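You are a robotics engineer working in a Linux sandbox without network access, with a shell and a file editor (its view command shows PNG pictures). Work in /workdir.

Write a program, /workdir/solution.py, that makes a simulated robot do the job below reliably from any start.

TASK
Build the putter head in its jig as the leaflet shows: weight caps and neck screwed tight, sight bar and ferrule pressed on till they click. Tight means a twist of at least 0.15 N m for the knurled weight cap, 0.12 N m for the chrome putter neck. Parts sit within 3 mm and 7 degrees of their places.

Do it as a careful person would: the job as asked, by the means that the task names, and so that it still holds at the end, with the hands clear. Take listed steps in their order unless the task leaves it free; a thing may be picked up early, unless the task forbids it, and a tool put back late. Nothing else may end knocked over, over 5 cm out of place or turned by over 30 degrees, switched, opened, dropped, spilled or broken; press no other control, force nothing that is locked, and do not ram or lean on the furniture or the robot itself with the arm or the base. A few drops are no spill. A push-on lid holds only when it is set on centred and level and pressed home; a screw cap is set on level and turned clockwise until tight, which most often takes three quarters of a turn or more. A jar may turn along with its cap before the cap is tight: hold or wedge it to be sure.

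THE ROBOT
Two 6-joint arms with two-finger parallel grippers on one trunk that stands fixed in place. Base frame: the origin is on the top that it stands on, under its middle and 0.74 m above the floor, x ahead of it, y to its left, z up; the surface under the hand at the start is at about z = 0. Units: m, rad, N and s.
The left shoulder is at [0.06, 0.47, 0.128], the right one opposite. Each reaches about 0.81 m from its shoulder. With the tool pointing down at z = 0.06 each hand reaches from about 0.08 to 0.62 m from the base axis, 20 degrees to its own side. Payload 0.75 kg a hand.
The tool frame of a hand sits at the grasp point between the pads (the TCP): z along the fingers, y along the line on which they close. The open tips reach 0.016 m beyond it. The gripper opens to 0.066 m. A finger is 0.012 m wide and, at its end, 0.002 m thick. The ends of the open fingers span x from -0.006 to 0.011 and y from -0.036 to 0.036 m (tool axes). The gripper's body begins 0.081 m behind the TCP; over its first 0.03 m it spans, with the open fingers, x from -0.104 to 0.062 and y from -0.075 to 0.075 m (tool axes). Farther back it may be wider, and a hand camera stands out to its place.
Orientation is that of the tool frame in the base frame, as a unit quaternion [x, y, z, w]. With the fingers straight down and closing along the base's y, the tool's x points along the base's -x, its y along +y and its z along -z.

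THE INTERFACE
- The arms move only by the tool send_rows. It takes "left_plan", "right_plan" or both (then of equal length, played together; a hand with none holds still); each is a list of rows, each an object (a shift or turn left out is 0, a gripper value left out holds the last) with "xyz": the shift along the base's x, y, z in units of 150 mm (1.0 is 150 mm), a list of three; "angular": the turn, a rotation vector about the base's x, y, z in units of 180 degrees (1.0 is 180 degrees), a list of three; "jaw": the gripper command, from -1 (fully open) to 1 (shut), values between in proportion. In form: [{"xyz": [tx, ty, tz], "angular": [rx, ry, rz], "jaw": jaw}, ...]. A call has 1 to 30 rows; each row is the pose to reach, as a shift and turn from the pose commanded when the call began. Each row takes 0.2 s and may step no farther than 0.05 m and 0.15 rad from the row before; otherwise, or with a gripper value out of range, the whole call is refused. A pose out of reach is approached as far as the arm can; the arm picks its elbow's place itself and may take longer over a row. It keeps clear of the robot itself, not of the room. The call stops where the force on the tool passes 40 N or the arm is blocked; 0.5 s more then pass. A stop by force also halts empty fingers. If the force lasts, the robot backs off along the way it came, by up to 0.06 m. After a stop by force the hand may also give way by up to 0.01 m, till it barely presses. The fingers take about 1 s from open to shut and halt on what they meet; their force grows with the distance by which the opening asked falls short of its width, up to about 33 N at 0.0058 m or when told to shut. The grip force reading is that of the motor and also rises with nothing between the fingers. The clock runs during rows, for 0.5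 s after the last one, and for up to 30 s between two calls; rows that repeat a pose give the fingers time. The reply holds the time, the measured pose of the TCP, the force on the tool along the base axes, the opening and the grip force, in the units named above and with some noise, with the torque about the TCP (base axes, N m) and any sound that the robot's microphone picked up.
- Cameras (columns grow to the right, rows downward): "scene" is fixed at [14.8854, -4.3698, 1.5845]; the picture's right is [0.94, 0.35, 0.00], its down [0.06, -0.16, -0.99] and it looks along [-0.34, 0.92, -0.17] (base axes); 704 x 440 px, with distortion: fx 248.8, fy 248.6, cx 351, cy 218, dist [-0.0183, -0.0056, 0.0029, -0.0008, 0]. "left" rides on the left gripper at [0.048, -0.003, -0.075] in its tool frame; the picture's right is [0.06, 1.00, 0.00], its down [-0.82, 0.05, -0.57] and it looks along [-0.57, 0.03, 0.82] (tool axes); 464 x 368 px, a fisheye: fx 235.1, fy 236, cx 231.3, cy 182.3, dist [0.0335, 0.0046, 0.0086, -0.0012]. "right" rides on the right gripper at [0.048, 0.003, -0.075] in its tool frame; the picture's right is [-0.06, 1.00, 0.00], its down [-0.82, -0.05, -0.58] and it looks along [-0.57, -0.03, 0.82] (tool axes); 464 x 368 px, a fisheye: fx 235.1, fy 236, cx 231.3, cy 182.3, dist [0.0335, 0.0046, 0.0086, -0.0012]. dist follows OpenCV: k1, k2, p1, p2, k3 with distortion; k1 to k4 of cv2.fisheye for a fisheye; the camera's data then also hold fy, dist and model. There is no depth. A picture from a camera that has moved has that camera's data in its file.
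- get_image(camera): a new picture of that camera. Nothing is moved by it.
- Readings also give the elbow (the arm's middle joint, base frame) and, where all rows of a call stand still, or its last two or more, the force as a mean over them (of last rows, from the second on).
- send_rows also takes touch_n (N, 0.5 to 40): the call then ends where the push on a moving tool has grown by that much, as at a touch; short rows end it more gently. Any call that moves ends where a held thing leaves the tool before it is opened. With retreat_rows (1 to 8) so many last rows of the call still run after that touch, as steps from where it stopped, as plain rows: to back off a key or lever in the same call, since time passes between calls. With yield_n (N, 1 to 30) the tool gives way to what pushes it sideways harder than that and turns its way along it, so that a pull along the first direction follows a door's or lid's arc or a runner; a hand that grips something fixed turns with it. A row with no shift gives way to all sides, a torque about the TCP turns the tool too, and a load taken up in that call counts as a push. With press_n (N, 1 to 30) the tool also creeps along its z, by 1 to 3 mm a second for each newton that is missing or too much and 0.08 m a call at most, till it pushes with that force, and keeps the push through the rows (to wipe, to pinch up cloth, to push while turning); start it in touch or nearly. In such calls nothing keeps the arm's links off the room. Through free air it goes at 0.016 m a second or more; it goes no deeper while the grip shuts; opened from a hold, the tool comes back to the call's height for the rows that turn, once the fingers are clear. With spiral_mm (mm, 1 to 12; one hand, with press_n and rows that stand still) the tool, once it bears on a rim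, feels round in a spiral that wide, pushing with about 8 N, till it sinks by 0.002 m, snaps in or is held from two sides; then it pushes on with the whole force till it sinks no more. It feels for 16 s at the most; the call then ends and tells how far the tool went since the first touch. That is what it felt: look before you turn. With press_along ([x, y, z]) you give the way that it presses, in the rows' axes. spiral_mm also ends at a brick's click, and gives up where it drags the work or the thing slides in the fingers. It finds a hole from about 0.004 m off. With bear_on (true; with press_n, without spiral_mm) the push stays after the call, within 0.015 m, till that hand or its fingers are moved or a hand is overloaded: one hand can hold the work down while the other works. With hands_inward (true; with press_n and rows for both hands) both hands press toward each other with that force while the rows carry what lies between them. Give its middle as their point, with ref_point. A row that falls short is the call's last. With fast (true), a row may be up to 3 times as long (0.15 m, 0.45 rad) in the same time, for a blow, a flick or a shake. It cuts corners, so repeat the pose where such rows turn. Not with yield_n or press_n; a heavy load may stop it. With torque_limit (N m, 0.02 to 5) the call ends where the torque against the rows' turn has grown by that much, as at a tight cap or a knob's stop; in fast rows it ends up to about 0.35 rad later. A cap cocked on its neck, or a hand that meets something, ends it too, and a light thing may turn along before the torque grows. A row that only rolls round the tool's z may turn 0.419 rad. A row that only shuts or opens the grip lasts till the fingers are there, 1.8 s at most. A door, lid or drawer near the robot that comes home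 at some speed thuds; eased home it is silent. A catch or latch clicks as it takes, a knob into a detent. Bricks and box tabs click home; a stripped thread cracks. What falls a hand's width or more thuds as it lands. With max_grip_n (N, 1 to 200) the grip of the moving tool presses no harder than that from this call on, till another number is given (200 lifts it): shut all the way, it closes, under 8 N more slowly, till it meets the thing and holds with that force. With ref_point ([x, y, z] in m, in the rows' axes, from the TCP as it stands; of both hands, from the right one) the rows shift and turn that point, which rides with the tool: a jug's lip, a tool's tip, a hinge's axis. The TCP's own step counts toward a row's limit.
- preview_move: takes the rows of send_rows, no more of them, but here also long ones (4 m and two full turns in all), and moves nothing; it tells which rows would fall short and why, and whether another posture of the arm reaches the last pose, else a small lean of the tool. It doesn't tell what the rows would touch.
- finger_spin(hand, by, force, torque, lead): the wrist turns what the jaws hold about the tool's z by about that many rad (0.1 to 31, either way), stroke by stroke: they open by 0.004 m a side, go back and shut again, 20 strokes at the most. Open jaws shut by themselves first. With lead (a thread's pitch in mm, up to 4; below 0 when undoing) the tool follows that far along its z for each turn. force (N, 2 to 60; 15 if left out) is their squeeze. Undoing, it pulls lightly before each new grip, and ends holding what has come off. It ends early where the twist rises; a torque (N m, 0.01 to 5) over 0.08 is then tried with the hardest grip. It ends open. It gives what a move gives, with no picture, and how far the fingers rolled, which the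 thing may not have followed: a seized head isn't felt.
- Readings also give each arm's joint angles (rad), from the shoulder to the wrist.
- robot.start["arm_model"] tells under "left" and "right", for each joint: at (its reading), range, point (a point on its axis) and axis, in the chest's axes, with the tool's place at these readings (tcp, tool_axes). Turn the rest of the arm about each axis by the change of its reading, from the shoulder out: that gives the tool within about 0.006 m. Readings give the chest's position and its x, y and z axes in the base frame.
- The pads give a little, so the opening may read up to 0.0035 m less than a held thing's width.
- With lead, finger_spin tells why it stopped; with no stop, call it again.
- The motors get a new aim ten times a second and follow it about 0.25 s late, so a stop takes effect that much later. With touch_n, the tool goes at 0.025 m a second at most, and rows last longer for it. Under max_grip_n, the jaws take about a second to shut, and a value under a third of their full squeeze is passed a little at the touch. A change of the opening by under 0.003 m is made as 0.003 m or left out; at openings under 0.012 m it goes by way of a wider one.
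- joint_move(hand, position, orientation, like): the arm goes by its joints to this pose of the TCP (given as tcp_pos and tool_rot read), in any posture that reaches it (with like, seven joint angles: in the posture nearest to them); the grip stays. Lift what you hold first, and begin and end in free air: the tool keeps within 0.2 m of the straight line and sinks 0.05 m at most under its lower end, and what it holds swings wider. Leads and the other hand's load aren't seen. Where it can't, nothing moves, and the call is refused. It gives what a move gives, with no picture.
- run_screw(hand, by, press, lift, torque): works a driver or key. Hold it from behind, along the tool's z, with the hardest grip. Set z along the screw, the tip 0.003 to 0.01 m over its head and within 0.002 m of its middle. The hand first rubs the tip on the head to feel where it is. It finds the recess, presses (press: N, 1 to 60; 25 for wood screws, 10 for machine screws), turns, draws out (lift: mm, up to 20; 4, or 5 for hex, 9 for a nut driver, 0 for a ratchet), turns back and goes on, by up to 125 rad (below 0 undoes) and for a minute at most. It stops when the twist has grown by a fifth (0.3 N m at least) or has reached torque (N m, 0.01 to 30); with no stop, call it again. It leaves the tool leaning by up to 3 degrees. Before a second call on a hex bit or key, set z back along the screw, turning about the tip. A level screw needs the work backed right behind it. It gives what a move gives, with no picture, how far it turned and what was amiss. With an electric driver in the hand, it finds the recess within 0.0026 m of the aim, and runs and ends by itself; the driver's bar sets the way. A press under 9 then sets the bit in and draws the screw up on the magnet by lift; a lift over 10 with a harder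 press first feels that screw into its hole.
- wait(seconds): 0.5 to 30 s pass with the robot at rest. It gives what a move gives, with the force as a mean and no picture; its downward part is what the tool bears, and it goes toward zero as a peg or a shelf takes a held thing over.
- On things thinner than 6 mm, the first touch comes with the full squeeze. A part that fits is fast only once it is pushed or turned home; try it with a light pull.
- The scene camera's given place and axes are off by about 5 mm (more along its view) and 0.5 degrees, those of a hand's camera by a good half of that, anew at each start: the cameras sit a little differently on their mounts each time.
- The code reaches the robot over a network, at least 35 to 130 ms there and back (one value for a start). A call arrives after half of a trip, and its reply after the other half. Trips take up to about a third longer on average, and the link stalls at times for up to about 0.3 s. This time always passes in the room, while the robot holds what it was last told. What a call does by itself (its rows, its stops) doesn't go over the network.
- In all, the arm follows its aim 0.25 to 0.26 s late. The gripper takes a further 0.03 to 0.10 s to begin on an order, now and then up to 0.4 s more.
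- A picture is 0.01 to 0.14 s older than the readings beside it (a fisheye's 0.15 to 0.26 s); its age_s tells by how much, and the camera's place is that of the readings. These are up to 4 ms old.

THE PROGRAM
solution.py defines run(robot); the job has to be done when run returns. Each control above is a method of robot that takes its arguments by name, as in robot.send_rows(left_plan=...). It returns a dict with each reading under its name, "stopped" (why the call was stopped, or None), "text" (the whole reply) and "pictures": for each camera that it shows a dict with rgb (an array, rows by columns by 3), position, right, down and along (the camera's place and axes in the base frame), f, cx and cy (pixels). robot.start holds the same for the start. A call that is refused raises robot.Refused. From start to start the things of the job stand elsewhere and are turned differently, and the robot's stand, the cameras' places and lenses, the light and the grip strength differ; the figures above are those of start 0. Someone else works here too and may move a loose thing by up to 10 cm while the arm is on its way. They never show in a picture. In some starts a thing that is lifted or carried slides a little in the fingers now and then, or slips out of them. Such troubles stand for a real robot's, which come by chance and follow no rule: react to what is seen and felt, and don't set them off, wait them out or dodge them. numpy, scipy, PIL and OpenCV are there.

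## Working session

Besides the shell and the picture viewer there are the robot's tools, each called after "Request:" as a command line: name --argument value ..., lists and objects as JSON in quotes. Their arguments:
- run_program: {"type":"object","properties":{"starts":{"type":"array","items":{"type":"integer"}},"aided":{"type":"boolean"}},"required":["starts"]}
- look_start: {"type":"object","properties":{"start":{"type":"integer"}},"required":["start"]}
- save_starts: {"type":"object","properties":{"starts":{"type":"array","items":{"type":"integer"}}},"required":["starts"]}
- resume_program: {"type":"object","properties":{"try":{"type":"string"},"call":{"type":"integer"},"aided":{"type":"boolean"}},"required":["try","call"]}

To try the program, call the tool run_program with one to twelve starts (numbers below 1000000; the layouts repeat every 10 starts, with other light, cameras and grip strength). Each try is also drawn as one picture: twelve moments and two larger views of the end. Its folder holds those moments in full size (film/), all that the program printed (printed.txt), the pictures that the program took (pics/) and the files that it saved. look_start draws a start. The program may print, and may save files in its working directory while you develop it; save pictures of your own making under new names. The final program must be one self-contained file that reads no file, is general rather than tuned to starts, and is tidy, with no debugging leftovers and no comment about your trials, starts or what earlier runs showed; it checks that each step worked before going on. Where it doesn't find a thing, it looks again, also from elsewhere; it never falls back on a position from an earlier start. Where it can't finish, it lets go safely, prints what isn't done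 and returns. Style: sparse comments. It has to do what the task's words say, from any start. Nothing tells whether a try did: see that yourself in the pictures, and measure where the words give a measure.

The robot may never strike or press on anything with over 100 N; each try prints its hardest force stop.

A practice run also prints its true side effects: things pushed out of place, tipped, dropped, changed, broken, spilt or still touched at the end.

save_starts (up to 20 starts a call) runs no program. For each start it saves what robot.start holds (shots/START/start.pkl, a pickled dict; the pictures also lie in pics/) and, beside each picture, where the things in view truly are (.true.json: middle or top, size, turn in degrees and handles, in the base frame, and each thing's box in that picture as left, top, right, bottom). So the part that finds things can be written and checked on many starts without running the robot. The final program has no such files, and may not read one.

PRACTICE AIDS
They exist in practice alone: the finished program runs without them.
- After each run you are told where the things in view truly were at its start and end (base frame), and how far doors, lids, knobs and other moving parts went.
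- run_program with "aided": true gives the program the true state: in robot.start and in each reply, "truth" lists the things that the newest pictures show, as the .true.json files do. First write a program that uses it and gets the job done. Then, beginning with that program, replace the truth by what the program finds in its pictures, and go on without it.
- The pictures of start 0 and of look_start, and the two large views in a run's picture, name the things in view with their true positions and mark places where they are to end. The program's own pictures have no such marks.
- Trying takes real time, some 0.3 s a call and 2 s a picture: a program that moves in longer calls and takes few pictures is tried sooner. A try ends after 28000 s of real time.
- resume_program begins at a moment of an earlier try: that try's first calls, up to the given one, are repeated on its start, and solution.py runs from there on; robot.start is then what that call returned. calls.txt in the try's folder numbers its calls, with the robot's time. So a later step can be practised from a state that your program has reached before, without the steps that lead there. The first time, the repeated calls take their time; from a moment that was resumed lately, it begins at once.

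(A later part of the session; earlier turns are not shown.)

```bash
cd /workdir && cat src/e_arm.py
```

```text
# ---------------------------------------------------------------- arms

class Chain:
    """Kinematics of one six-joint arm in the base frame."""
    JOINTS = [0, 1, 3, 4, 5, 6]

    def __init__(self, start, side):
        m = start["arm_model"][side]
        chest = pose(start["chest position"], np.array(start["chest axes"]).T)
        self.zero, self.range = (np.array(m[k], float)[self.JOINTS] for k in ("at", "range"))
        self.points = apply(chest, np.array(m["point"])[self.JOINTS])
        self.axes = unit(np.array(m["axis"])[self.JOINTS]) @ chest[:3, :3].T
        self.tool = chest @ pose(m["tcp"], orthogonal(np.array(m["tool_axes"]).T))
        self.upright, points, axes = self.frames(np.zeros(6))
        self.shoulder, self.wrist = points[1], apply(inv(self.upright), points[4])
        self.links = points[2] - points[1], points[4] - points[2]
        self.signs = np.sign(axes[range(6), [2, 1, 1, 2, 1, 2]])

    def frames(self, q):
        """The tool's pose, and each joint's point and axis."""
        T, points, axes = np.eye(4), [], []
        for p, a, R in zip(self.points, self.axes, rot(self.axes * (q - self.zero)[:, None])):
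            points.append(apply(T, p))
            axes.append(T[:3, :3] @ a)
            T = T @ pose(p - R @ p, R)
        return T @ self.tool, np.array(points), np.array(axes)

    def pose(self, q):
        return self.frames(q)[0]

    def jacobian(self, q):
        T, points, axes = self.frames(q)
        return T, np.vstack([np.cross(axes, T[:3, 3] - points).T, axes.T])

    def spare(self, goal):
        """How much farther the wrist could stretch."""
        return norm(np.array(self.links)).sum() - norm(apply(goal, self.wrist) - self.shoulder)

    def solve(self, goal, near=None):
        """The elbow-up joint angles that reach the goal, or None."""
        to = apply(goal, self.wrist) - self.shoulder
        d, (a, b) = norm(to), norm(np.array(self.links))
        if not 0.1 < d < a + b - 0.3 * MM:
            return None
        heading, lean = np.arctan2(to[1], to[0]), np.arctan2(norm(to[:2]), to[2])
        upper = lean - np.arccos((a * a + d * d - b * b) / (2 * a * d)) - np.arctan2(*self.links[0][[0, 2]])
        fore = lean + np.arccos((b * b + d * d - a * a) / (2 * b * d)) - np.arctan2(*self.links[1][[0, 2]])
        hand = Rotation.from_euler("ZY", [heading, fore]).inv() * Rotation.from_matrix(goal[:3, :3] @ self.upright[:3, :3].T)
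        q = np.r_[heading, upper, fore - upper, hand.as_euler("ZYZ")] * self.signs
        if near is not None:
            q = near + wrap(q - near)
        for _ in range(2):
            T, J = self.jacobian(q)
            q = q + np.linalg.solve(J.T @ J + 1e-7 * np.eye(6), J.T @ gap(goal, T))
        return q


TIP, WIDEST, DOWN = 16.15 * MM, 66 * MM, np.diag([-1.0, 1.0, -1.0])
TIPS, SCREW_TIPS = np.array([2.7 * MM, 0, TIP]), np.array([0.8 * MM, 0, TIP])
STIFFNESS, ROLL = np.array([117.0, 230.0, 230.0, 27.0, 36.0, 13.5]), np.eye(6)[5]
STILL = 0.25e-3
FINGER_POINTS = np.vstack([np.linspace(s.starts[:4], s.starts[4:8], 10).reshape(-1, 3) for s in sum(finger_solids(1), [])[:2]])
FINGER_POINTS = np.vstack([FINGER_POINTS, (FINGER_POINTS[::2] + FINGER_POINTS[1::2]) / 2])
PALM_POINTS = np.array([(x, y, z) for x in range(-100, 63, 16) for y in range(-75, 76, 15) for z in (-83, -111)
                        if abs(y) <= 30 or abs(x) <= 36] + [(x, y, -64) for x in (36, 56) for y in (-14, 0, 14)]) * MM


def wrist_step(J, lever, span, shift):
    """The wrist's turns that shift a point level (x, y, and yaw times span), and how much each of them does."""
    wrist = np.vstack([(J[:3] + np.cross(J[3:].T, lever).T)[:2], J[5] * span])[:, 3:]
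    step = np.linalg.solve(wrist.T @ wrist + 1e-5 * np.eye(3), wrist.T @ shift)
    return step, np.abs(step) * norm(wrist.T)


class Arm:
    """One arm. Its joints sag and stick, so each command leads the wanted angle by `sag` and `slack`."""

    def __init__(self, robot, side, start):
        self.robot, self.side = robot, side
        self.chain = Chain(start, side)
        self.offset, self.shift, self.slack = np.zeros(6), np.eye(4), np.zeros(6)
        self.tool = Body("tool", [])
        self.fingers, self.bodies = [], []
        for s in (1, -1):
            finger, knuckle = finger_solids(s)
            self.fingers.append(Body("finger", finger, None, self.tool))
            self.bodies += [self.fingers[-1], Body("knuckle", knuckle, None, self.fingers[-1])]
        self.camera = Body("camera", [], inv(self.chain.tool) @ camera_pose(start["pictures"][side]), self.tool)
        self.held, self.parked, self.clicked = None, False, False
        self.read(start)
        self.aim = self.q + self.sag(self.q)

    def read(self, reply):
        q = np.array(reply[self.side + "_joint angles"], float)[Chain.JOINTS]
        T, J = self.chain.jacobian(q)
        told = pose(reply[self.side + "_tcp_pos"], Rotation.from_quat(reply[self.side + "_tool_rot"]).as_matrix())
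        trust = np.array([4.0, 4.0, 4.0, 0.4, 0.4, 0.4]) ** 2
        self.q = q + np.linalg.solve((J.T * trust) @ J + np.eye(6), J.T @ (trust * gap(told, T)))
        self.force, self.torque = (np.array(reply[self.side + key], float) for key in ("_ft_force", "_wrist_torque"))
        self.width = reply[self.side + "_gripper_width"]
        self.stopped = reply["stopped"] or ("out of reach" if "hand out of reach" in reply["text"] else "")
        self.clicked |= any(sound in str(reply.get("heard")) for sound in ("snap", "click"))
        self.tool.T = self.pose(self.q)
        for s, finger in zip((1, -1), self.fingers):
            finger.T = pose((0, s * self.width / 2, 0))

    def pose(self, q):
        return self.shift @ self.chain.pose(q + self.offset)

    def jacobian(self, q):
        T, J = self.chain.jacobian(q + self.offset)
        return self.shift @ T, J

    def believe(self, T=None):
        """Takes T as the tool's true pose hereabouts; without T, goes by the joints alone."""
        self.shift = np.eye(4) if T is None else T @ inv(self.chain.pose(self.q + self.offset))
        self.tool.T = self.pose(self.q)

    def angles(self, goal, near=None):
        """The readings at which the tool is truly at the goal, or None."""
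        q = self.chain.solve(inv(self.shift) @ goal, near)
        if q is None:
            return None
        q = q - self.offset
        return q if ((q > self.chain.range[:, 0] + 0.04) & (q < self.chain.range[:, 1] - 0.04)).all() else None

    def levers(self, q):
        T, points, axes = self.chain.frames(q)
        return np.einsum("ijk,ik->ij", np.cross(np.array([points[2], points[4], T[:3, 3]]) - points[:, None], UP), axes)

    def sag(self, q):
        weights = [[0, 0, 0], [22, 31, -2], [0, 0, 36], [0, 0, 16], [0, 0, 16], [0, 0, 0]]
        return (self.levers(q) * weights).sum(1) * 1e-3

    def play(self, q):
        return np.array([4.0, 1.5 + 22.4 * abs(self.levers(q)[1, 1]), 8.8, 2.0, 2.0, 5.0]) * 1e-3

    def send(self, aims, opening=None, hold=1, pace=0.125, **options):
        """Sends joint commands as rows, cut into steps and calls of the allowed size."""
        steps, last = [], self.aim
        for aim in aims:
            d = gap(self.chain.pose(aim), self.chain.pose(last))
            n = int(max(3.2 * norm(d[:3]), norm(d[3:]), np.abs(aim - last).max()) / pace) + 1
            steps += list(np.linspace(last, aim, n + 1)[1:])
            last = aim
        steps += [last] * hold
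        for first in range(0, len(steps), 24):
            origin, rows = self.chain.pose(self.aim), []
            for aim in steps[first:first + 24]:
                d = gap(self.chain.pose(aim), origin)
                rows.append({"xyz": (d[:3] / 0.15).tolist(), "angular": (d[3:] / np.pi).tolist()})
                if opening is not None:
                    rows[-1]["jaw"] = float(np.clip(1 - 2 * opening / WIDEST, -1, 1))
            self.read(self.robot.send_rows(**{self.side + "_plan": rows}, **options))
            self.aim = aim
            if self.stopped:
                self.resync()
            if self.held and (self.width < 1.5 * MM or "left the tool" in self.stopped):
                part, self.held = self.held, None
                raise Lost(f"the {part.name} slipped out of the fingers")
            if self.stopped:
                return False
        return True

    def resync(self):
        """Reckons the command anew from the motors' load, after the robot has changed it by itself."""
        load = self.chain.jacobian(self.q)[1].T @ np.r_[self.force, self.torque]
        self.aim, self.slack = self.q + self.sag(self.q) - load / STIFFNESS, np.zeros(6)

    def follow(self, path, touching=False, **options):
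        """Runs through joint angles; in free air it then learns where the command stands."""
        aims, before = [], self.q
        last = before
        for q in path:
            stride = q - last
            slack = np.sign(stride) * self.play(q) * (np.abs(stride) > STILL)
            if not aims and np.abs(slack - self.slack).max() > 3e-3:
                aims.append(last + self.sag(last) + 0.8 * slack)
            aims.append(q + self.sag(q) + slack)
            last = q
        if not self.send(aims, **options):
            raise Failed(f"the {self.side} arm was stopped")
        self.slack = slack
        if not touching:
            play, lead = self.play(self.q), self.aim - self.q - self.sag(self.q)
            moved = np.where(np.abs(stride) > 2e-3, stride, self.q - before)
            expected = np.where(np.abs(self.q - before) > 1.5e-3, np.sign(moved) * play, np.clip(lead, -play, play))
            self.aim = self.aim + min(0.9, 0.35 + 4 * np.abs(self.q - before).max()) * (expected - lead)

    def line(self, goal, step=0.01, **options):
        d = gap(goal, self.tool.T)
        n = int(max(norm(d[:3]) / step, norm(d[3:]) / 0.1)) + 1
        path = [self.angles(nudged(self.tool.T, d * k / n), self.q) for k in range(1, n + 1)]
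        if any(q is None for q in path):
            raise Failed(f"the {self.side} arm can't reach")
        self.follow(path, **options)

    def rise(self, dz, **options):
        """Goes straight up, or as nearly so as the arm's reach lets it."""
        self.line(self.reachable(raised(self.tool.T, dz)), **options)

    def reachable(self, T):
        inward = unit((self.chain.shoulder - T[:3, 3]) * [1, 1, 0])
        return pose(T[:3, 3] + inward * max(0, 1.2 * (2 * MM - self.chain.spare(inv(self.shift) @ T))), T[:3, :3])

    def dipped(self, point, z):
        """The joint angles at which the shoulder alone has brought a point of the tool to a height."""
        T, J = self.jacobian(self.q)
        rate = J[2, 1] + np.cross(J[3:, 1], T[:3, :3] @ point)[2]
        return self.q + np.eye(6)[1] * (z - apply(T, point)[2]) / rate

    def steer(self, goal, point, within, above=0.0, span=0.0, tries=14):
        """Moves single joints till a dip from `above` would bring the point to where the goal has it."""
        want, coarse = apply(goal, point), 0
        for k in range(tries + 1):
            high = apply(self.tool.T, point)[2] - want[2] - above
            T, J = self.jacobian(self.dipped(point, want[2]))
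            lever, turn = T[:3, :3] @ point, gap(goal, T)[3:]
            miss = np.r_[(want - apply(T, point))[:2], turn[2] * span]
            astray = norm(miss[:2]) > 3 * MM or norm(turn[:2]) > 1.2 * DEG
            if k == tries or coarse > 3 or not (astray or abs(high) > 1.2 * MM or norm(miss) > within * (1 + k / tries)):
                break
            if astray or abs(high) > 1.2 * MM:
                coarse += 1
                self.line(raised(goal, above)) if astray else self.follow([self.dipped(point, want[2] + above)])
            else:
                step, effect = wrist_step(J, lever, span, miss)
                self.follow([self.q + np.r_[0, 0, 0, step * (effect >= min(0.6 * within, effect.max()))]])
        note(" steer", k, coarse, miss / MM, high / MM, turn / DEG)  # dev
        return abs(high) < 2.5 * MM and norm(miss) < 2 * MM

    def push(self, point, force, hold=2):
        """Bears down on what stops a point of the tool, by leading each joint as far as its spring needs."""
        T, J = self.jacobian(self.q)
        lift = J[2] + np.cross(J[3:].T, T[:3, :3] @ point)[:, 2]
        return self.send([self.q + self.sag(self.q) - lift * force / STIFFNESS], hold=hold, pace=0.03)

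    def wiggle(self, point, first, last):
        """Leads a point of the tool round a level spiral, from one radius (mm) to another, and back to the middle."""
        T, J = self.jacobian(self.q)
        ring = [np.array([np.cos(k * np.pi / 4), np.sin(k * np.pi / 4), 0]) * r * MM for k, r in enumerate(np.linspace(first, last, 22))]
        self.send([self.aim + np.r_[0, 0, 0, wrist_step(J, T[:3, :3] @ point, 0.1, shift)[0]] for shift in ring] + [self.aim])

    def twist(self, angle):
        """Rolls the wrist; tells the torque that then acts against a clockwise turn."""
        if not self.send([self.aim + ROLL * angle]):
            raise Failed(f"the {self.side} arm was stopped")
        return self.torque[2]

    def ease(self):
        """Takes the load off the joints where they stand."""
        self.slack = np.zeros(6)
        self.send([self.q + self.sag(self.q)], pace=0.04)

    def open(self, width=WIDEST):
        self.held = None
        self.send([self.aim], opening=width, hold=2)

    def let_go(self, wider=8 * MM):
        self.held = None
        self.ease()
        self.open(min(WIDEST, self.width + wider))

    def look(self):
        return View(self.robot.get_image(camera=self.side)["pictures"][self.side], self.camera)

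    def still(self, view):
        """A view and the hand that it shows, both kept where they now are."""
        view.camera, *hand = [Body(b.name, b.solids, b.world()) for b in [self.camera] + self.bodies]
        return view, hand

    def calibrate(self, pic):
        """Finds the camera's place on the gripper from the fingers in its picture."""
        view, nudges = View(pic, self.camera), grid(x=(7, 0.5), y=(7, 0.5), z=(6, 2))
        self.camera.T = best_fit(view, self.bodies, self.fingers, self.camera, sigma(3, 3, 3, 0.2, 0.2, 0.2), nudges, (8, 4, 3, 2), 0).T

    def outline(self, q, width):
        """Spheres (centres, radius) round the fingers with their load, the palm, the wrist, the forearm and the upper arm."""
        T, points, axes = self.chain.frames(q + self.offset)
        fingers = [(FINGER_POINTS + [0, width / 2, 0]) * [1, s, 1] for s in (1, -1)]
        fingers += [apply(self.held.T, self.held.corners)] if self.held else []
        along = np.linspace(0, 1, 24)[:, None]
        upper = rot(axes[1] * -0.197 * self.chain.signs[1]) @ (points[2] - points[1]) * 0.98
        return [(apply(self.shift @ T, np.vstack(fingers)), 0.0), (apply(self.shift @ T, PALM_POINTS), 0.006),
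                (points[4] + 0.45 * along[::3] * (T[:3, 3] - points[4]), 0.036),
                (points[2] + along * (points[4] - points[2]), 0.036), (points[1] + along * upper, 0.02)]

    def room(self, q, width, things):
        """The least gaps to the things and the table: of the fingers, of the hand, and of the arm's links."""
        groups = self.outline(q, width)
        P = np.vstack([points for points, _ in groups])
        d = np.min([P[:, 2] + 0.5 * MM] + [b.distance(P) for b in things], axis=0)
        cuts = np.cumsum([len(points) for points, _ in groups])
        gaps = [part.min() - radius for part, (_, radius) in zip(np.split(d, cuts), groups)]
        return np.array([gaps[0], min(gaps[1:3]), min(gaps[3:])])


class Bearings:
    """A Kalman filter over the arms' joint offsets and the poses of the things that they take their bearings from."""

    def __init__(self, arms, stands):
        self.slots = {thing: slice(6 * k, 6 * k + 6) for k, thing in enumerate(arms + stands)}
        self.P = np.zeros((6 * len(self.slots),) * 2)
        for arm in arms:
            J = arm.chain.jacobian(arm.chain.solve(pose(arm.chain.shoulder * [1, 0.3, 0] + [0.25, 0, 0.05], DOWN)))[1][:3]
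            known = np.diag(1 / np.array([0.025, 0.012, 0.015, 0.045, 0.025, 0.045]) ** 2) + J.T @ J / 0.005 ** 2
            self.P[self.slots[arm], self.slots[arm]] = np.linalg.inv(known)
        for a in stands:
            for b in stands:
                self.P[self.slots[a], self.slots[b]] = sigma(9, 9) + (a is b) * sigma(4, 4, rz=1.5)

    def forget(self, stand, xy=10, yaw=4):
        slot = self.slots[stand]
        self.P[slot], self.P[:, slot] = 0, 0
        self.P[slot, slot] = sigma(xy, xy, rz=yaw)

    def link(self, arm, stand):
        T, J = arm.jacobian(arm.q)
        H = np.zeros((6, len(self.P)))
        H[:, self.slots[arm]], H[:, self.slots[stand]] = J, -np.eye(6)
        H[:3, self.slots[stand].stop - 1] = np.cross(T[:3, 3] - stand.T[:3, 3], UP)
        return H

    def spread(self, arm, stand):
        """The covariance of the tool's pose as seen from the stand."""
        H = self.link(arm, stand)
        return H @ self.P @ H.T + sigma(1, 1, 1, 0.25, 0.25, 0.25)

    def update(self, arm, stand, match):
        miss, before = gap(match.T, arm.chain.pose(arm.q + arm.offset)), stand.T
        if miss @ np.linalg.solve(self.spread(arm, stand) + match.spread, miss) > 60:
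            note("  FORGET", stand.name, show6(miss))  # dev
            self.forget(stand)
        H = self.link(arm, stand)
        gain = self.P @ H.T @ np.linalg.inv(self.spread(arm, stand) + match.spread)
        self.P = self.P - gain @ H @ self.P
        for thing, slot in self.slots.items():
            if isinstance(thing, Arm):
                thing.offset = thing.offset + gain[slot] @ miss
                thing.believe()
            elif thing.parent is None:
                thing.T = nudged(thing.T, gain[slot] @ miss * [1, 1, 0, 0, 0, 1])
        arm.believe(stand.T @ inv(before) @ match.T)
```

```bash
cd /workdir && cat src/f_cell.py
```

```text
# ---------------------------------------------------------------- ways to hold each part

# Where the fingertips go in the part's frame (mm), the heading of the closing line (degrees), the width there.
GRIPS = {
    "frame": [((0, -12, 7), 0, 13.6)],
    "damper": [((0, 0, 8), 90, 10), ((0, 0, 8), 0, 40)],
    "face insert": [((0, 0, 15), 90, 4)],
    "brass ring": [((0, 0, 2), 0, 26)],
    "red ring": [((0, 0, 2), 0, 26)],
    "weight cap": [((0, 0, 3), 0, 24)],
    "crown plate": [((0, 24, 1), 0, 34)],
    "sight bar": [((0, 0, 5), 0, 10), ((0, 0, 5), 90, 54)],
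    "neck": [((0, 0, 3), 0, 16)],
    "ferrule": [((0, 0, 5), 0, 14)],
}
# The turns (degrees about x, y) by which a part can come to lie otherwise than upright.
LYING = {"damper": [(90, 0)], "face insert": [(90, 0)], "sight bar": [(0, 90), (0, -90), (0, 180)],
         "brass ring": [(90, 0)], "red ring": [(90, 0)], "weight cap": [(90, 0), (180, 0)],
         "neck": [(0, 93.6)], "ferrule": [(90, 0), (180, 0)]}
LEANING = {"brass ring": [(45, 0)], "red ring": [(45, 0)], "weight cap": [(45, 0), (135, 0)]}
# How well the parts that are hard to make out show at best, where others reach 1.
FAINT = {"frame": 0.7, "weight cap": 0.55, "neck": 0.5}
UPRIGHT = (0, 0)
REVERSIBLE = ("damper", "face insert", "sight bar")
SCREWED = ("weight cap", "neck")
LEANS, TIPPING = (0, -12, 12, -20, 20, -28, 28, -35, 35, -42, 42), (-40, -44, 48)
HOVER = 0.045


class Hold:
    """The tool's pose in the frame of the part that it grips."""

    def __init__(self, T, width, lean, cost):
        self.T, self.width, self.lean = T, width, lean
        self.cost = cost + 0.08 * abs(lean) + 0.5 * (lean > 0) + 0.7 * (lean != 0)


def pointing(closing, lean):
    """Fingers down, closing along a heading; a positive lean lowers the camera's side (degrees)."""
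    return rot(UP * (closing - 90) * DEG) @ rot([0, -lean * DEG, 0]) @ DOWN


def holds(name, leans=LEANS, grips=None):
    found = []
    for k, (tips, closing, width) in enumerate(grips or GRIPS[name]):
        for flip, lean in product((0,) if name in ROUND else (0, 180), leans):
            R, place = pointing(closing + flip, lean), (np.array(tips) + UP * 5 * abs(np.sin(lean * DEG))) * MM
            found.append(Hold(pose(place - R @ (SCREW_TIPS if name in SCREWED and not lean else TIPS), R), width * MM, lean, 0.7 * k))
    return found


def middle_holds(part, leans):
    """Holds round the middle of a part, whichever way it lies."""
    body, found = Body(part.name, part.solids, resting(part, posture(part))), []
    for closing in (0, 90, 180, 270):
        axis = rot(UP * closing * DEG)[:, 0]
        for lean, depth in product(leans, (3, 1, -1, -4, -7)):
            R = pointing(closing, lean)
            width, above = (2 * (0.1 - cast([body], body.middle() + R[:, 2] * d * MM + 0.1 * axis, -axis[None])[0][0])
                            for d in (0, min(0, depth - 2)))
            if width < 0.056 and (depth > -2 or above > 0.96 * width):
                T = pose(body.middle() - R @ (TIPS - UP * depth * MM), R)
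                found.append(Hold(inv(body.T) @ T, width, lean, 0.4 * (3 - depth)))
    return found


def likenesses(name, T):
    """The poses that are as good as T, with a slight liking for T itself."""
    turns = range(0, 360, 60 if name == "neck" else 30) if name in ROUND else (0, 180) if name in REVERSIBLE else (0,)
    return [(T @ at_mm(0, 0, 0, a), 0.5 * (name in REVERSIBLE and a > 0)) for a in turns]


def postures(part):
    return [UPRIGHT] + LYING.get(part.name, [])


def posture(part):
    return max(postures(part), key=lambda turn: rot(np.r_[turn, 0] * DEG)[2] @ part.world()[2, :3])


def respun(part):
    """The part's pose; if it is round and on its side, rolled so that it can be tipped about a level axis."""
    T = part.T
    if part.name not in ROUND or abs(T[2, 2]) > 0.95:
        return T
    up = resting(part, LYING[part.name][0])[2]
    return T @ flat(0, 0, 0, np.arctan2(T[2, 1], T[2, 0]) - np.arctan2(up[1], up[0]))


def resting(body, turn=UPRIGHT):
    """The body's pose when it lies turned like this on the table, with its middle over the origin."""
    R = rot(np.r_[turn, 0] * DEG)
    P = body.corners @ R.T
    return pose(-np.r_[(P.min(0) + P.max(0))[:2] / 2, P[:, 2].min()], R)


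# ---------------------------------------------------------------- the work cell

class Cell:
    """The arms among the things on the table: where these are, and how to get about."""

    def __init__(self, robot):
        self.robot, self.kit = robot, Kit()
        self.arms = [Arm(robot, side, robot.start) for side in ("right", "left")]
        self.fixtures = [self.kit.leaflet, Body("mast", [Cylinder(0, 0, 57, 0, 700, BLACK)])]
        self.bases = [Body("base", [Cylinder(0, 0, 115, 0, 25, BLACK)], flat(*arm.chain.shoulder[:2])) for arm in self.arms]
        self.landmarks = self.kit.stands + [self.kit.plate]
        self.bearings = Bearings(self.arms, self.landmarks)
        self.missing, self.unconfirmed, self.strays, self.mirages, self.tried = set(), set(), set(), [], []

    def busy(self):
        return min(self.arms, key=lambda arm: arm.parked)

    def things(self, *but):
        return [b for b in self.kit.bodies if b not in self.missing and b not in but]

    def scene(self, arm):
        return self.things() + [self.kit.leaflet] + arm.bodies

    def family(self, body):
        return [b for b in self.things() if b.rides_on(body)]

    def obstacles(self, *but):
        return self.things(*but) + self.fixtures + self.bases

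    def overviews(self):
        """The scene camera's picture, then the hands' from high up and to all sides; each with what stands in its way."""
        pic = self.robot.get_image(camera="scene")["pictures"]["scene"]
        yield View(pic, Body("camera", [], camera_pose(pic))), []
        for arm in self.arms:
            arm.believe()
            arm.rise(0.33 - arm.tool.T[2, 3], opening=WIDEST)
            q, arm.parked = arm.q, False
            for roll in (2.4, 0.8, -0.8, -2.4):
                arm.follow([np.r_[q[:5], roll]], hold=2)
                yield arm.still(arm.look())
            arm.follow([q])

    def search(self, stands):
        """Finds stands anywhere on the table, each with all that is on it; returns the pictures that it took."""
        best, shots = {stand: Match(stand.T, 0.4, None) for stand in stands}, []
        for view, hand in self.overviews():
            shots.append((view, hand))
            plan = Plan(view, hand, (0.3, 0), np.array([0.42, 0.7]), 0.004, 0.01)
            for stand in stands:
                family, spread = self.family(stand), sigma(6, 6, rz=5) + bool(hand) * sigma(8, 8, 8, 3, 3)
                for stand.T in sightings(plan, family, np.arange(0, 360, 7.5) * DEG, 4):
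                    match = fit(view, family + hand, family, stand, spread, reaches=(7, 4, 2))
                    match.share *= plan.pick(plan.seen, apply(match.T, stand.corners)[None]).mean() ** 0.5
                    match.T = levelled(match.T, view.eye())
                    note("search", len(shots), stand.name, match.share, show(match.T))  # dev
                    best[stand] = max(best[stand], match, key=lambda m: m.share)
                stand.T = best[stand].T
            if min(match.share for match in best.values()) > 0.55 and not hand:
                break
        for stand, match in best.items():
            if match.spread is None:
                raise Failed(f"the {stand.name} is nowhere to be seen")
        return shots

    def survey(self):
        kit, plans = self.kit, []
        for arm in self.arms:
            arm.calibrate(self.robot.start["pictures"][arm.side])
        shots = self.search(kit.stands)
        SHOTS[:] = [(v.camera.T.copy(), [b.T for b in h]) for v, h in shots]  # dev
        for view, hand in shots:
            if hand:
                match = fit(view, kit.bodies + hand, kit.bodies, view.camera, sigma(6, 6, 6, 3, 3, 3), reaches=(10, 7, 4, 2))
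                view.camera.T = match.T
                note("camera", match.share)  # dev
            if not hand or match.share > 0.4:
                plans.append(Plan(view, kit.bodies + hand, (0.45, 0), np.array([0.6, 0.8]), 0.005))
        kit.leaflet.T = leaflet_pose(plans, kit.jig.T[:2, 3])
        note("leaflet", show(kit.leaflet.T))  # dev
        kit.leaflet.attach(kit.jig)

    # ------------------------------------------------------------ planning

    def nearby(self, T, *but):
        return [b for b in self.obstacles(*but) if b in self.fixtures or norm(b.world()[:2, 3] - T[:2, 3]) < 0.3]

    def effort(self, arm, T, width, part, stretch=6 * MM):
        """How awkward it is to come down to this tool pose; infinite where it can't be done."""
        spare = min(arm.chain.spare(T), arm.chain.spare(raised(T, HOVER)))
        q = arm.angles(T) if spare > stretch else None
        if q is None or abs(q[5]) > 2.8 or q[4] < 0.25:
            return np.inf
        fingers, hand, links = arm.room(q, width + 5 * MM, self.nearby(T, part))
        own = norm((apply(T, PALM_POINTS) - arm.chain.shoulder)[:, :2]).min() - 0.083
        if fingers < 0.3 * MM or hand < -3 * MM or links < -20 * MM or own < 0:
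            return np.inf
        failures = sum(norm(gap(T, old) * [1, 1, 1, 0.03, 0.03, 0.03]) < 0.006 for old in self.tried)
        tight = sum(3 * max(0, 1 - d / 0.03) ** 2 for d in (min(hand, links), spare, 2 * own)) + 20 * (links < -10 * MM)
        return 2 / (1 + fingers / MM) + tight + 0.2 * q[5] ** 2 + 2 * failures

    def easiest(self, arm, hold, part, poses):
        return min(((self.effort(arm, T @ hold.T, hold.width, part) + cost, T) for T, cost in poses), key=lambda c: c[0])

    def carry_plan(self, part, choices, starts, ends, limit=np.inf):
        """The cost, arm, hold, start and end of the easiest carry from one of some poses to one of some others."""
        best = (limit,)
        for hold, arm in product(sorted(choices, key=lambda h: h.cost), self.arms) if ends else ():
            if hold.cost < best[0]:
                first, start = self.easiest(arm, hold, part, starts)
                if hold.cost + first < best[0]:
                    second, end = self.easiest(arm, hold, part, ends)
                    if hold.cost + first + second < best[0]:
                        best = (hold.cost + first + second, arm, hold, start, end)
        return best

    def free_spots(self, part, arms, count=3, ample=0.04):
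        """Bare places on the table that these arms reach."""
        P = np.array([(x, y, 0.004) for x in np.arange(0.06, 0.5, 0.02) for y in np.arange(-0.4, 0.4, 0.02)])
        size = norm(apply(resting(part, posture(part)), part.corners)[:, :2]).max()
        room = np.min([b.distance(P) for b in self.obstacles(part)], axis=0) - size
        spare = np.min([[arm.chain.spare(pose(p + UP * HOVER, DOWN)) for p in P] for arm in arms], axis=0)
        score = np.minimum(room, ample) + np.minimum(spare, ample) - 0.1 * norm(P - self.kit.jig.T[:3, 3])
        score[(room < 0.012) | (self.fixtures[1].distance(P) < 0.1)] = -np.inf
        spots = []
        while len(spots) < count and score.max() > -np.inf:
            spots.append(P[score.argmax()] * [1, 1, 0])
            score[norm(P - spots[-1]) < 0.05] = -np.inf
        return spots

    def next_carry(self, part, goal):
        """The arm, hold, start and end of the next carry, and whether it ends at the goal or on the table."""
        turn, direct = posture(part), False
        starts = likenesses(part.name, part.world())[:None if part.name in ROUND and max(turn) % 180 == 0 else 1]
        steady = part.parent in (None, self.kit.board, self.kit.rest) and tilt_of(part.world()) < 2 * DEG
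        if turn != UPRIGHT:
            plan = self.tipping_plan(part, starts, turn)
        elif steady or part is self.kit.insert:
            plan, direct = self.placing_plan(part, starts, goal)
        else:
            plan = None
        if not plan and turn == UPRIGHT and part is not self.kit.insert:
            spots = sum((self.free_spots(part, [arm], 2) for arm in self.arms), [])
            ends = [(flat(*P, yaw * DEG) @ resting(part), 0) for P in spots for yaw in range(0, 360, 45)]
            plan, direct = self.carry_plan(part, holds(part.name) + middle_holds(part, LEANS[:5]), starts, ends)[1:], False
        if not plan:
            raise Failed(f"no arm reaches the {part.name} and its place")
        note("plan", part.name, turn, plan[0].side, "lean", plan[1].lean, "w", plan[1].width / MM, direct, show(plan[2] @ plan[1].T), show(plan[3] @ plan[1].T))  # dev
        return *plan, direct

    def placing_plan(self, part, starts, goal):
        """The carry to the goal, or the first of two by way of the table where that is much easier."""
        choices, ends = holds(part.name), likenesses(part.name, goal)
        cost, *plan = self.carry_plan(part, choices, starts, ends)
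        direct = True
        for P in self.free_spots(part, self.arms) if cost > 5 and part is not self.kit.insert else ():
            for yaw in (0,) if part.name in ROUND else (0, 90, 180, 270):
                stop = likenesses(part.name, flat(*P, yaw_of(goal) + yaw * DEG) @ resting(part))[:len(starts)]
                second = self.carry_plan(part, choices, stop, ends, cost - 3)
                first = self.carry_plan(part, choices, starts, stop, cost - 3 - second[0]) if len(second) > 1 else second
                if len(first) > 1:
                    cost, plan, direct = first[0] + second[0] + 3, first[1:], False
        return plan, direct

    def tipping_plan(self, part, starts, turn):
        """The carry that tips a fallen part a quarter turn toward upright, or takes it to where there is room for that."""
        after = resting(part, tuple(a // 2 for a in turn) if max(turn) == 180 else UPRIGHT)
        spots = sum((self.free_spots(part, [arm], 3, 0.09) for arm in self.arms), [])
        places = [flat(*P, yaw * DEG) for P in spots for yaw in range(0, 360, 30)]
        tipping = [h for h in middle_holds(part, TIPPING) if (after @ h.T)[2, 2] < -0.5]
        cost, *plan = self.carry_plan(part, tipping, starts, [(raised(T @ after, MM), 4 * norm((T - self.kit.jig.T)[:2, 3])) for T in places], 18)
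        if plan or not tipping:
            return plan
        stops = [T @ resting(part, turn) for T in places]
        ready = [self.carry_plan(part, tipping, [(T, 0)], [(raised(T, 0.02), 0)], 30)[0] for T in stops]
        ends = sorted(zip(stops, ready), key=lambda end: end[1])[:12]
        return self.carry_plan(part, middle_holds(part, LEANS[:7]), starts, ends)[1:]

    # ------------------------------------------------------------ moving about

    def climb(self, arm, q):
        """Joint angles from q straight up, till the hand and its load are above all that stands close by."""
        T, P = arm.pose(q), arm.outline(q, arm.width)[0][0]
        low = np.vstack([P[P[:, 2] < P[:, 2].min() + 0.015], apply(T, TIPS)])
        tops = np.vstack([apply(b.world(), b.corners) for b in self.things(arm.held)])
        close = norm(tops[:, None, :2] - low[:, :2]).min(1) < 0.02
        need, path = tops[close, 2].max(initial=0) + 0.008 - low[:, 2].min(), [q]
        for dz in np.arange(0.01, need + 0.009, 0.01):
            step = arm.angles(arm.reachable(raised(T, dz)), path[-1])
            path += [] if step is None else [step]
        return path

    def route(self, arm, goal):
        """Joint angles from here to the goal's, lifted so that the hand clears everything on the way."""
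        up, down = self.climb(arm, arm.q), self.climb(arm, goal)[::-1]
        begin, end, things, best = up[-1], down[0], self.obstacles(arm.held), (-np.inf, None)
        for lift, pull in ((0, 0), (0.015, 0), (0.03, 0), (0.06, 0.03), (0.1, 0.06), (0.16, 0.1), (0.24, 0.12)):
            path = []
            for k in np.linspace(0, 1, int(np.abs(end - begin).max() / 0.1) + 5)[1:-1]:
                step = begin + k * (end - begin)
                T, arch = arm.pose(step), min(1.0, 4 * k, 4 * (1 - k))
                T[2, 3] = max(T[2, 3], arm.pose(begin)[2, 3] * (1 - k) + arm.pose(end)[2, 3] * k) + lift * arch
                T[:3, 3] += unit((arm.chain.shoulder - T[:3, 3]) * [1, 1, 0]) * pull * arch
                lifted = arm.angles(arm.reachable(T), step)
                path.append(step if lifted is None else lifted)
            checks = np.vstack([np.linspace(a, b, 3)[1:] for a, b in zip([begin] + path, path + [end])])
            room = np.array([arm.room(c, arm.width, things) for c in checks])
            margin = (room - np.minimum(0.02, np.linspace(room[0], room[-1], len(room)) - 0.004)).min()
            if margin > best[0]:
                best = (margin, path)
            if margin >= 0:
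                break
        note("route", arm.side, lift, best[0] / MM, room.min() / MM, len(up), len(down))  # dev
        return up[1:] + best[1] + down

    def travel(self, arm, goal, opening=None):
        other = self.arms[arm is self.arms[0]]
        if not other.parked:
            self.park(other)
        if norm(goal[:3, 3] - arm.tool.T[:3, 3]) > 0.06:
            arm.believe()
        q, arm.parked = arm.angles(arm.reachable(goal)), False
        if q is None:
            raise Failed(f"the {arm.side} arm can't reach")
        arm.follow(self.route(arm, q), opening=opening, hold=2)

    def park(self, arm):
        outward = np.sign(arm.chain.shoulder[1])
        T = pose(arm.chain.shoulder * [1, 1, 0] + [0.27, 0.1 * outward, 0.2], rot(UP * 0.35 * outward) @ DOWN)
        arm.follow(self.route(arm, arm.angles(T)))
        arm.parked = True

    # ------------------------------------------------------------ seeing

    def landmark(self, P):
        """The thing on the table, if any, that an arm can take its bearings from near this point."""
        lying = [b for b in self.landmarks if b.parent is None and b not in self.missing]
        nearest = min(lying, key=lambda b: b.distance(P))
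        return nearest if nearest.distance(P) < 0.06 else None

    def orient(self, arm, view, stand):
        """Corrects the arm's pose by a stand in its picture; tells whether the stand was seen."""
        marks, scene, spread = self.family(stand), self.scene(arm), self.bearings.spread(arm, stand)
        match = fit(view, scene, marks, arm.tool, spread, reaches=(5, 3, 2))
        if match.share < 0.45 or np.trace(spread[:3, :3]) > 0.005 ** 2:
            nudges = grid(x=(30, 3), y=(30, 3), z=(8, 4), rz=(6, 3))
            match = best_fit(view, scene, marks, arm.tool, spread + sigma(8, 8, rz=2), nudges, (8, 5, 3, 2), 0.04)
        note("orient", arm.side, stand.name, match.share, show6(gap(match.T, arm.tool.T)), "global", show6(gap(match.T, arm.chain.pose(arm.q + arm.offset))))  # dev
        if match.share > 0.35:
            self.bearings.update(arm, stand, match)
        return match.share > 0.35

    def locate(self, arm, part, reach):
        """Looks where a part is thought to lie and corrects its place."""
        view, stand = arm.look(), self.landmark(part.middle())
        seen = self.orient(arm, view, stand) if stand else False
        if stand in (self.kit.board, self.kit.rest) and not seen and reach > 20:
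            arm.rise(0.08)
            self.park(arm)
            self.search([stand])
            self.bearings.forget(stand)
            raise Failed(f"the {stand.name} has been moved")
        if stand is not part:
            nudges = grid(x=(reach, 1 + reach / 48), y=(reach, 1 + reach / 48))
            match = best_fit(view, self.scene(arm), [part], part, sigma(2, 2, rz=3), nudges, loyalty=0.1)
            note("locate", part.name, match.share, show6(gap(match.T, part.T)))  # dev
            seen = match.share > (0.42 if tilt_of(part.world()) < 20 * DEG else 0.3)
            part.T = match.T if seen else part.T
        snap(arm, "locate " + part.name)  # dev
        return seen

    def check_hold(self, arm, view):
        """Corrects the held part's pose for any sliding in the fingers, which is mostly downward."""
        part, scene = arm.held, self.scene(arm)
        swing = 0.2 if part.name in ROUND and part is not self.kit.neck else 3
        down = np.r_[-arm.tool.T[2, :3], 0, 0, 0]
        nudges = grid(z=(8, 1), ry=(15, 3) if swing > 1 else 0)
        nudges = nudges * [1, 1, 0, 1, 1, 1] + np.outer(nudges[:, 2], down)
        spread = sigma(0.1 * swing, 0.3, 0, 0.2, swing, 0.2) + np.outer(down, down) * MM ** 2
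        match = best_fit(view, scene, [part], part, spread, nudges, loyalty=0.1)
        note("hold", part.name, match.share, show6(gap(match.T, part.T)), arm.width / MM)  # dev
        if match.share < 0.45:
            nudges = grid(x=(6, 1), z=(8, 1), ry=(15, 3) if swing > 1 else 0)
            slid = best_fit(view, scene, [part], part, sigma(2, 0.3, 3, 0.3, 2 * swing, 0.3), nudges)
            note(" slid?", slid.share, show6(gap(slid.T, part.T)))  # dev
            match = slid if slid.share > match.share + 0.15 else match
        part.T = match.T if match.share > 0.35 else part.T

    def vantage(self, centre, heading, ahead=0.04, height=0.1):
        """An arm and a tool pose from which its camera looks down on a point."""
        options = []
        for arm, turn, lean, back in product(self.arms, np.arange(-180, 180, 30) * DEG, (0, 20 * DEG), (0, 0.05, 0.1)):
            inward = unit((arm.chain.shoulder - centre) * [1, 1, 0])
            T = flat(*centre[:2] + back * inward[:2], height, turn) @ pose((ahead - 0.2 * lean, 0, 0), pointing(90, lean / DEG))
            cost = self.effort(arm, raised(T, -0.02), WIDEST, None) + 30 * back + 2 * lean
            options.append((cost + 1.5 * abs(wrap(turn - heading)) + 2 * arm.parked, arm, T))
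        cost, arm, T = min(options, key=lambda o: o[0])
        return (arm, T) if cost < 20 else (None, None)

    def shot(self, centre, turn, *place):
        """A picture of a point with the hand turned on by an angle, and the hand as it stood then; None if out of reach."""
        arm, T = self.vantage(centre, yaw_of(self.busy().tool.T @ pose(R=DOWN)) + turn * DEG, *place)
        if arm is None:
            return None
        self.travel(arm, T, WIDEST)
        view, stand = arm.look(), self.landmark(centre * [1, 1, 0])
        if stand:
            self.orient(arm, view, stand)
        view, hand = arm.still(view)
        for body in [view.camera] + hand:
            body.attach(stand)
        snap(arm, "shot")  # dev
        return view, hand + self.fixtures + self.bases

    def guesses(self, shot, part, centre, half):
        """Poses in which a part would cover the likeliest patches of a picture, round a point."""
        (view, hiders), things, found = shot, self.things(), []
        plan = Plan(view, hiders, centre, half, 0.0012, 0.015, things + hiders)
        for turn in postures(part) + LEANING.get(part.name, []):
            part.T = resting(part, turn)
            spins = np.arange(0, 1 if part.name in ROUND and max(turn) % 180 == 0 else 360, 12) * DEG
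            rise = UP * 1.5 * part.middle()[2]
            for part.T in sightings(plan, [part], spins, 3, 0.2):
                seen = part.middle() * [1, 1, 0] + UP * plan.z
                ray = unit(seen - view.eye())
                foot = view.eye() - rise + ray * cast(things, view.eye() - rise, ray[None])[0]
                part.T = pose(foot - seen * [1, 1, 0]) @ part.T
                found += beds(part, things, view.eye())
        return found

    def likelihood(self, shot, part, reach):
        """Fits a missing part to a picture near where it is put; tells how well it is seen there."""
        view, scene, part.T = shot[0], self.things() + shot[1], respun(part)
        tilt = np.clip(20 * norm(part.T[2, :3] - resting(part, posture(part))[2, :3]) - 0.4, 0, 10)
        nudges = grid(x=(reach, 1), y=(reach, 1), rz=(8, 4) if reach > 4 else 0)
        spread = sigma(reach, reach, tilt / 4, tilt, tilt, 2 * reach)
        part.T = best_fit(view, scene + [part], [part], part, spread, nudges, (5, 3, 2), 0).T
        part.T = respun(part)
        core = 0.8 * apply(part.T, part.corners) + 0.2 * part.middle()
        if min(b.distance(core).min() for b in self.obstacles()) < -2.5 * MM:
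            return 0.0
        score = new_edges(view, scene, part) * new_colours(view, scene, part) / 0.65 / FAINT.get(part.name, 1)
        score *= 0.4 + 0.6 * view.inside(view.project(core)).mean()
        return score * (0.5 if part in self.kit.caps and wrong_way_round(view, part) else 1)

    def rank(self, shots, part, poses):
        """Scores and poses, best first, fitted to the first picture and checked in the others."""
        ranked = []
        for part.T in poses:
            scores, T, middle = [self.likelihood(shots[0], part, 6)], part.T, part.middle()
            for shot in shots[1:] if scores[0] > 0.2 else ():
                scores.append(self.likelihood(shot, part, 4) * np.exp(-0.5 * (norm(part.middle() - middle) / 0.004) ** 2))
                part.T = T
            doubts = sum(norm(middle - P) < 0.004 and posture(part) == turn for P, turn in self.mirages)
            ranked.append((sum(scores) / len(shots) * 0.6 ** doubts * (1 - 0.1 * tilt_of(T) / np.pi), T))
            note("  rank", part.name, posture(part), show(T), middle / MM, scores, doubts)  # dev
        return sorted(ranked, key=lambda r: -r[0])

    def find(self, part, hints=()):
        """Looks for a missing part, first where it was last and then farther off, and confirms it from another side."""
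        last, part.parent, best = part.middle() * [1, 1, 0], None, (0.28, None)
        around = [np.array([x, y, 0]) for x in (0.12, 0.3, 0.45) for y in np.arange(-0.6, 0.61, 0.2)]
        around.sort(key=lambda P: norm(P - last))
        for centre, turn, height in [(last, 0, 0.12), (last, 180, 0.12), (last, 90, 0.15)] + [(P, 0, 0.16) for P in around[:14]]:
            first = self.shot(centre, turn, 0.015, height)
            near = [T for T in hints if norm(T[:2, 3] - centre[:2]) < 0.1]
            ranked = self.rank([first], part, self.guesses(first, part, centre, 0.16) + near) if first else [(0, None)]
            if ranked[0][0] < 0.28:
                continue
            part.T = ranked[0][1]
            centre = part.middle()
            second = self.shot(centre, 120, -0.005, 0.09)
            if second:
                poses = self.guesses(second, part, centre, 0.05) + [T for _, T in ranked[:3]] + near
                ranked = self.rank([second, first], part, poses)
            best = max(best, ranked[0], key=lambda r: r[0])
            part.T = ranked[0][1]  # dev
            note("find", part.name, ranked[0][0], posture(part), show(part.T))  # dev
            snap(self.busy(), "find " + part.name)  # dev
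            if best[0] > 0.5:
                break
        if best[1] is None:
            part.T = pose(last)
            raise Failed(f"the {part.name} is nowhere to be seen")
        things, part.T = self.things(), best[1]
        under = cast(things, part.middle() + UP, -UP[None])[3][0]
        part.attach(things[under] if under >= 0 else None)
        self.missing.discard(part)
        self.unconfirmed.add(part)
        self.strays.add(part)
        if part in self.landmarks:
            self.bearings.forget(part)
```

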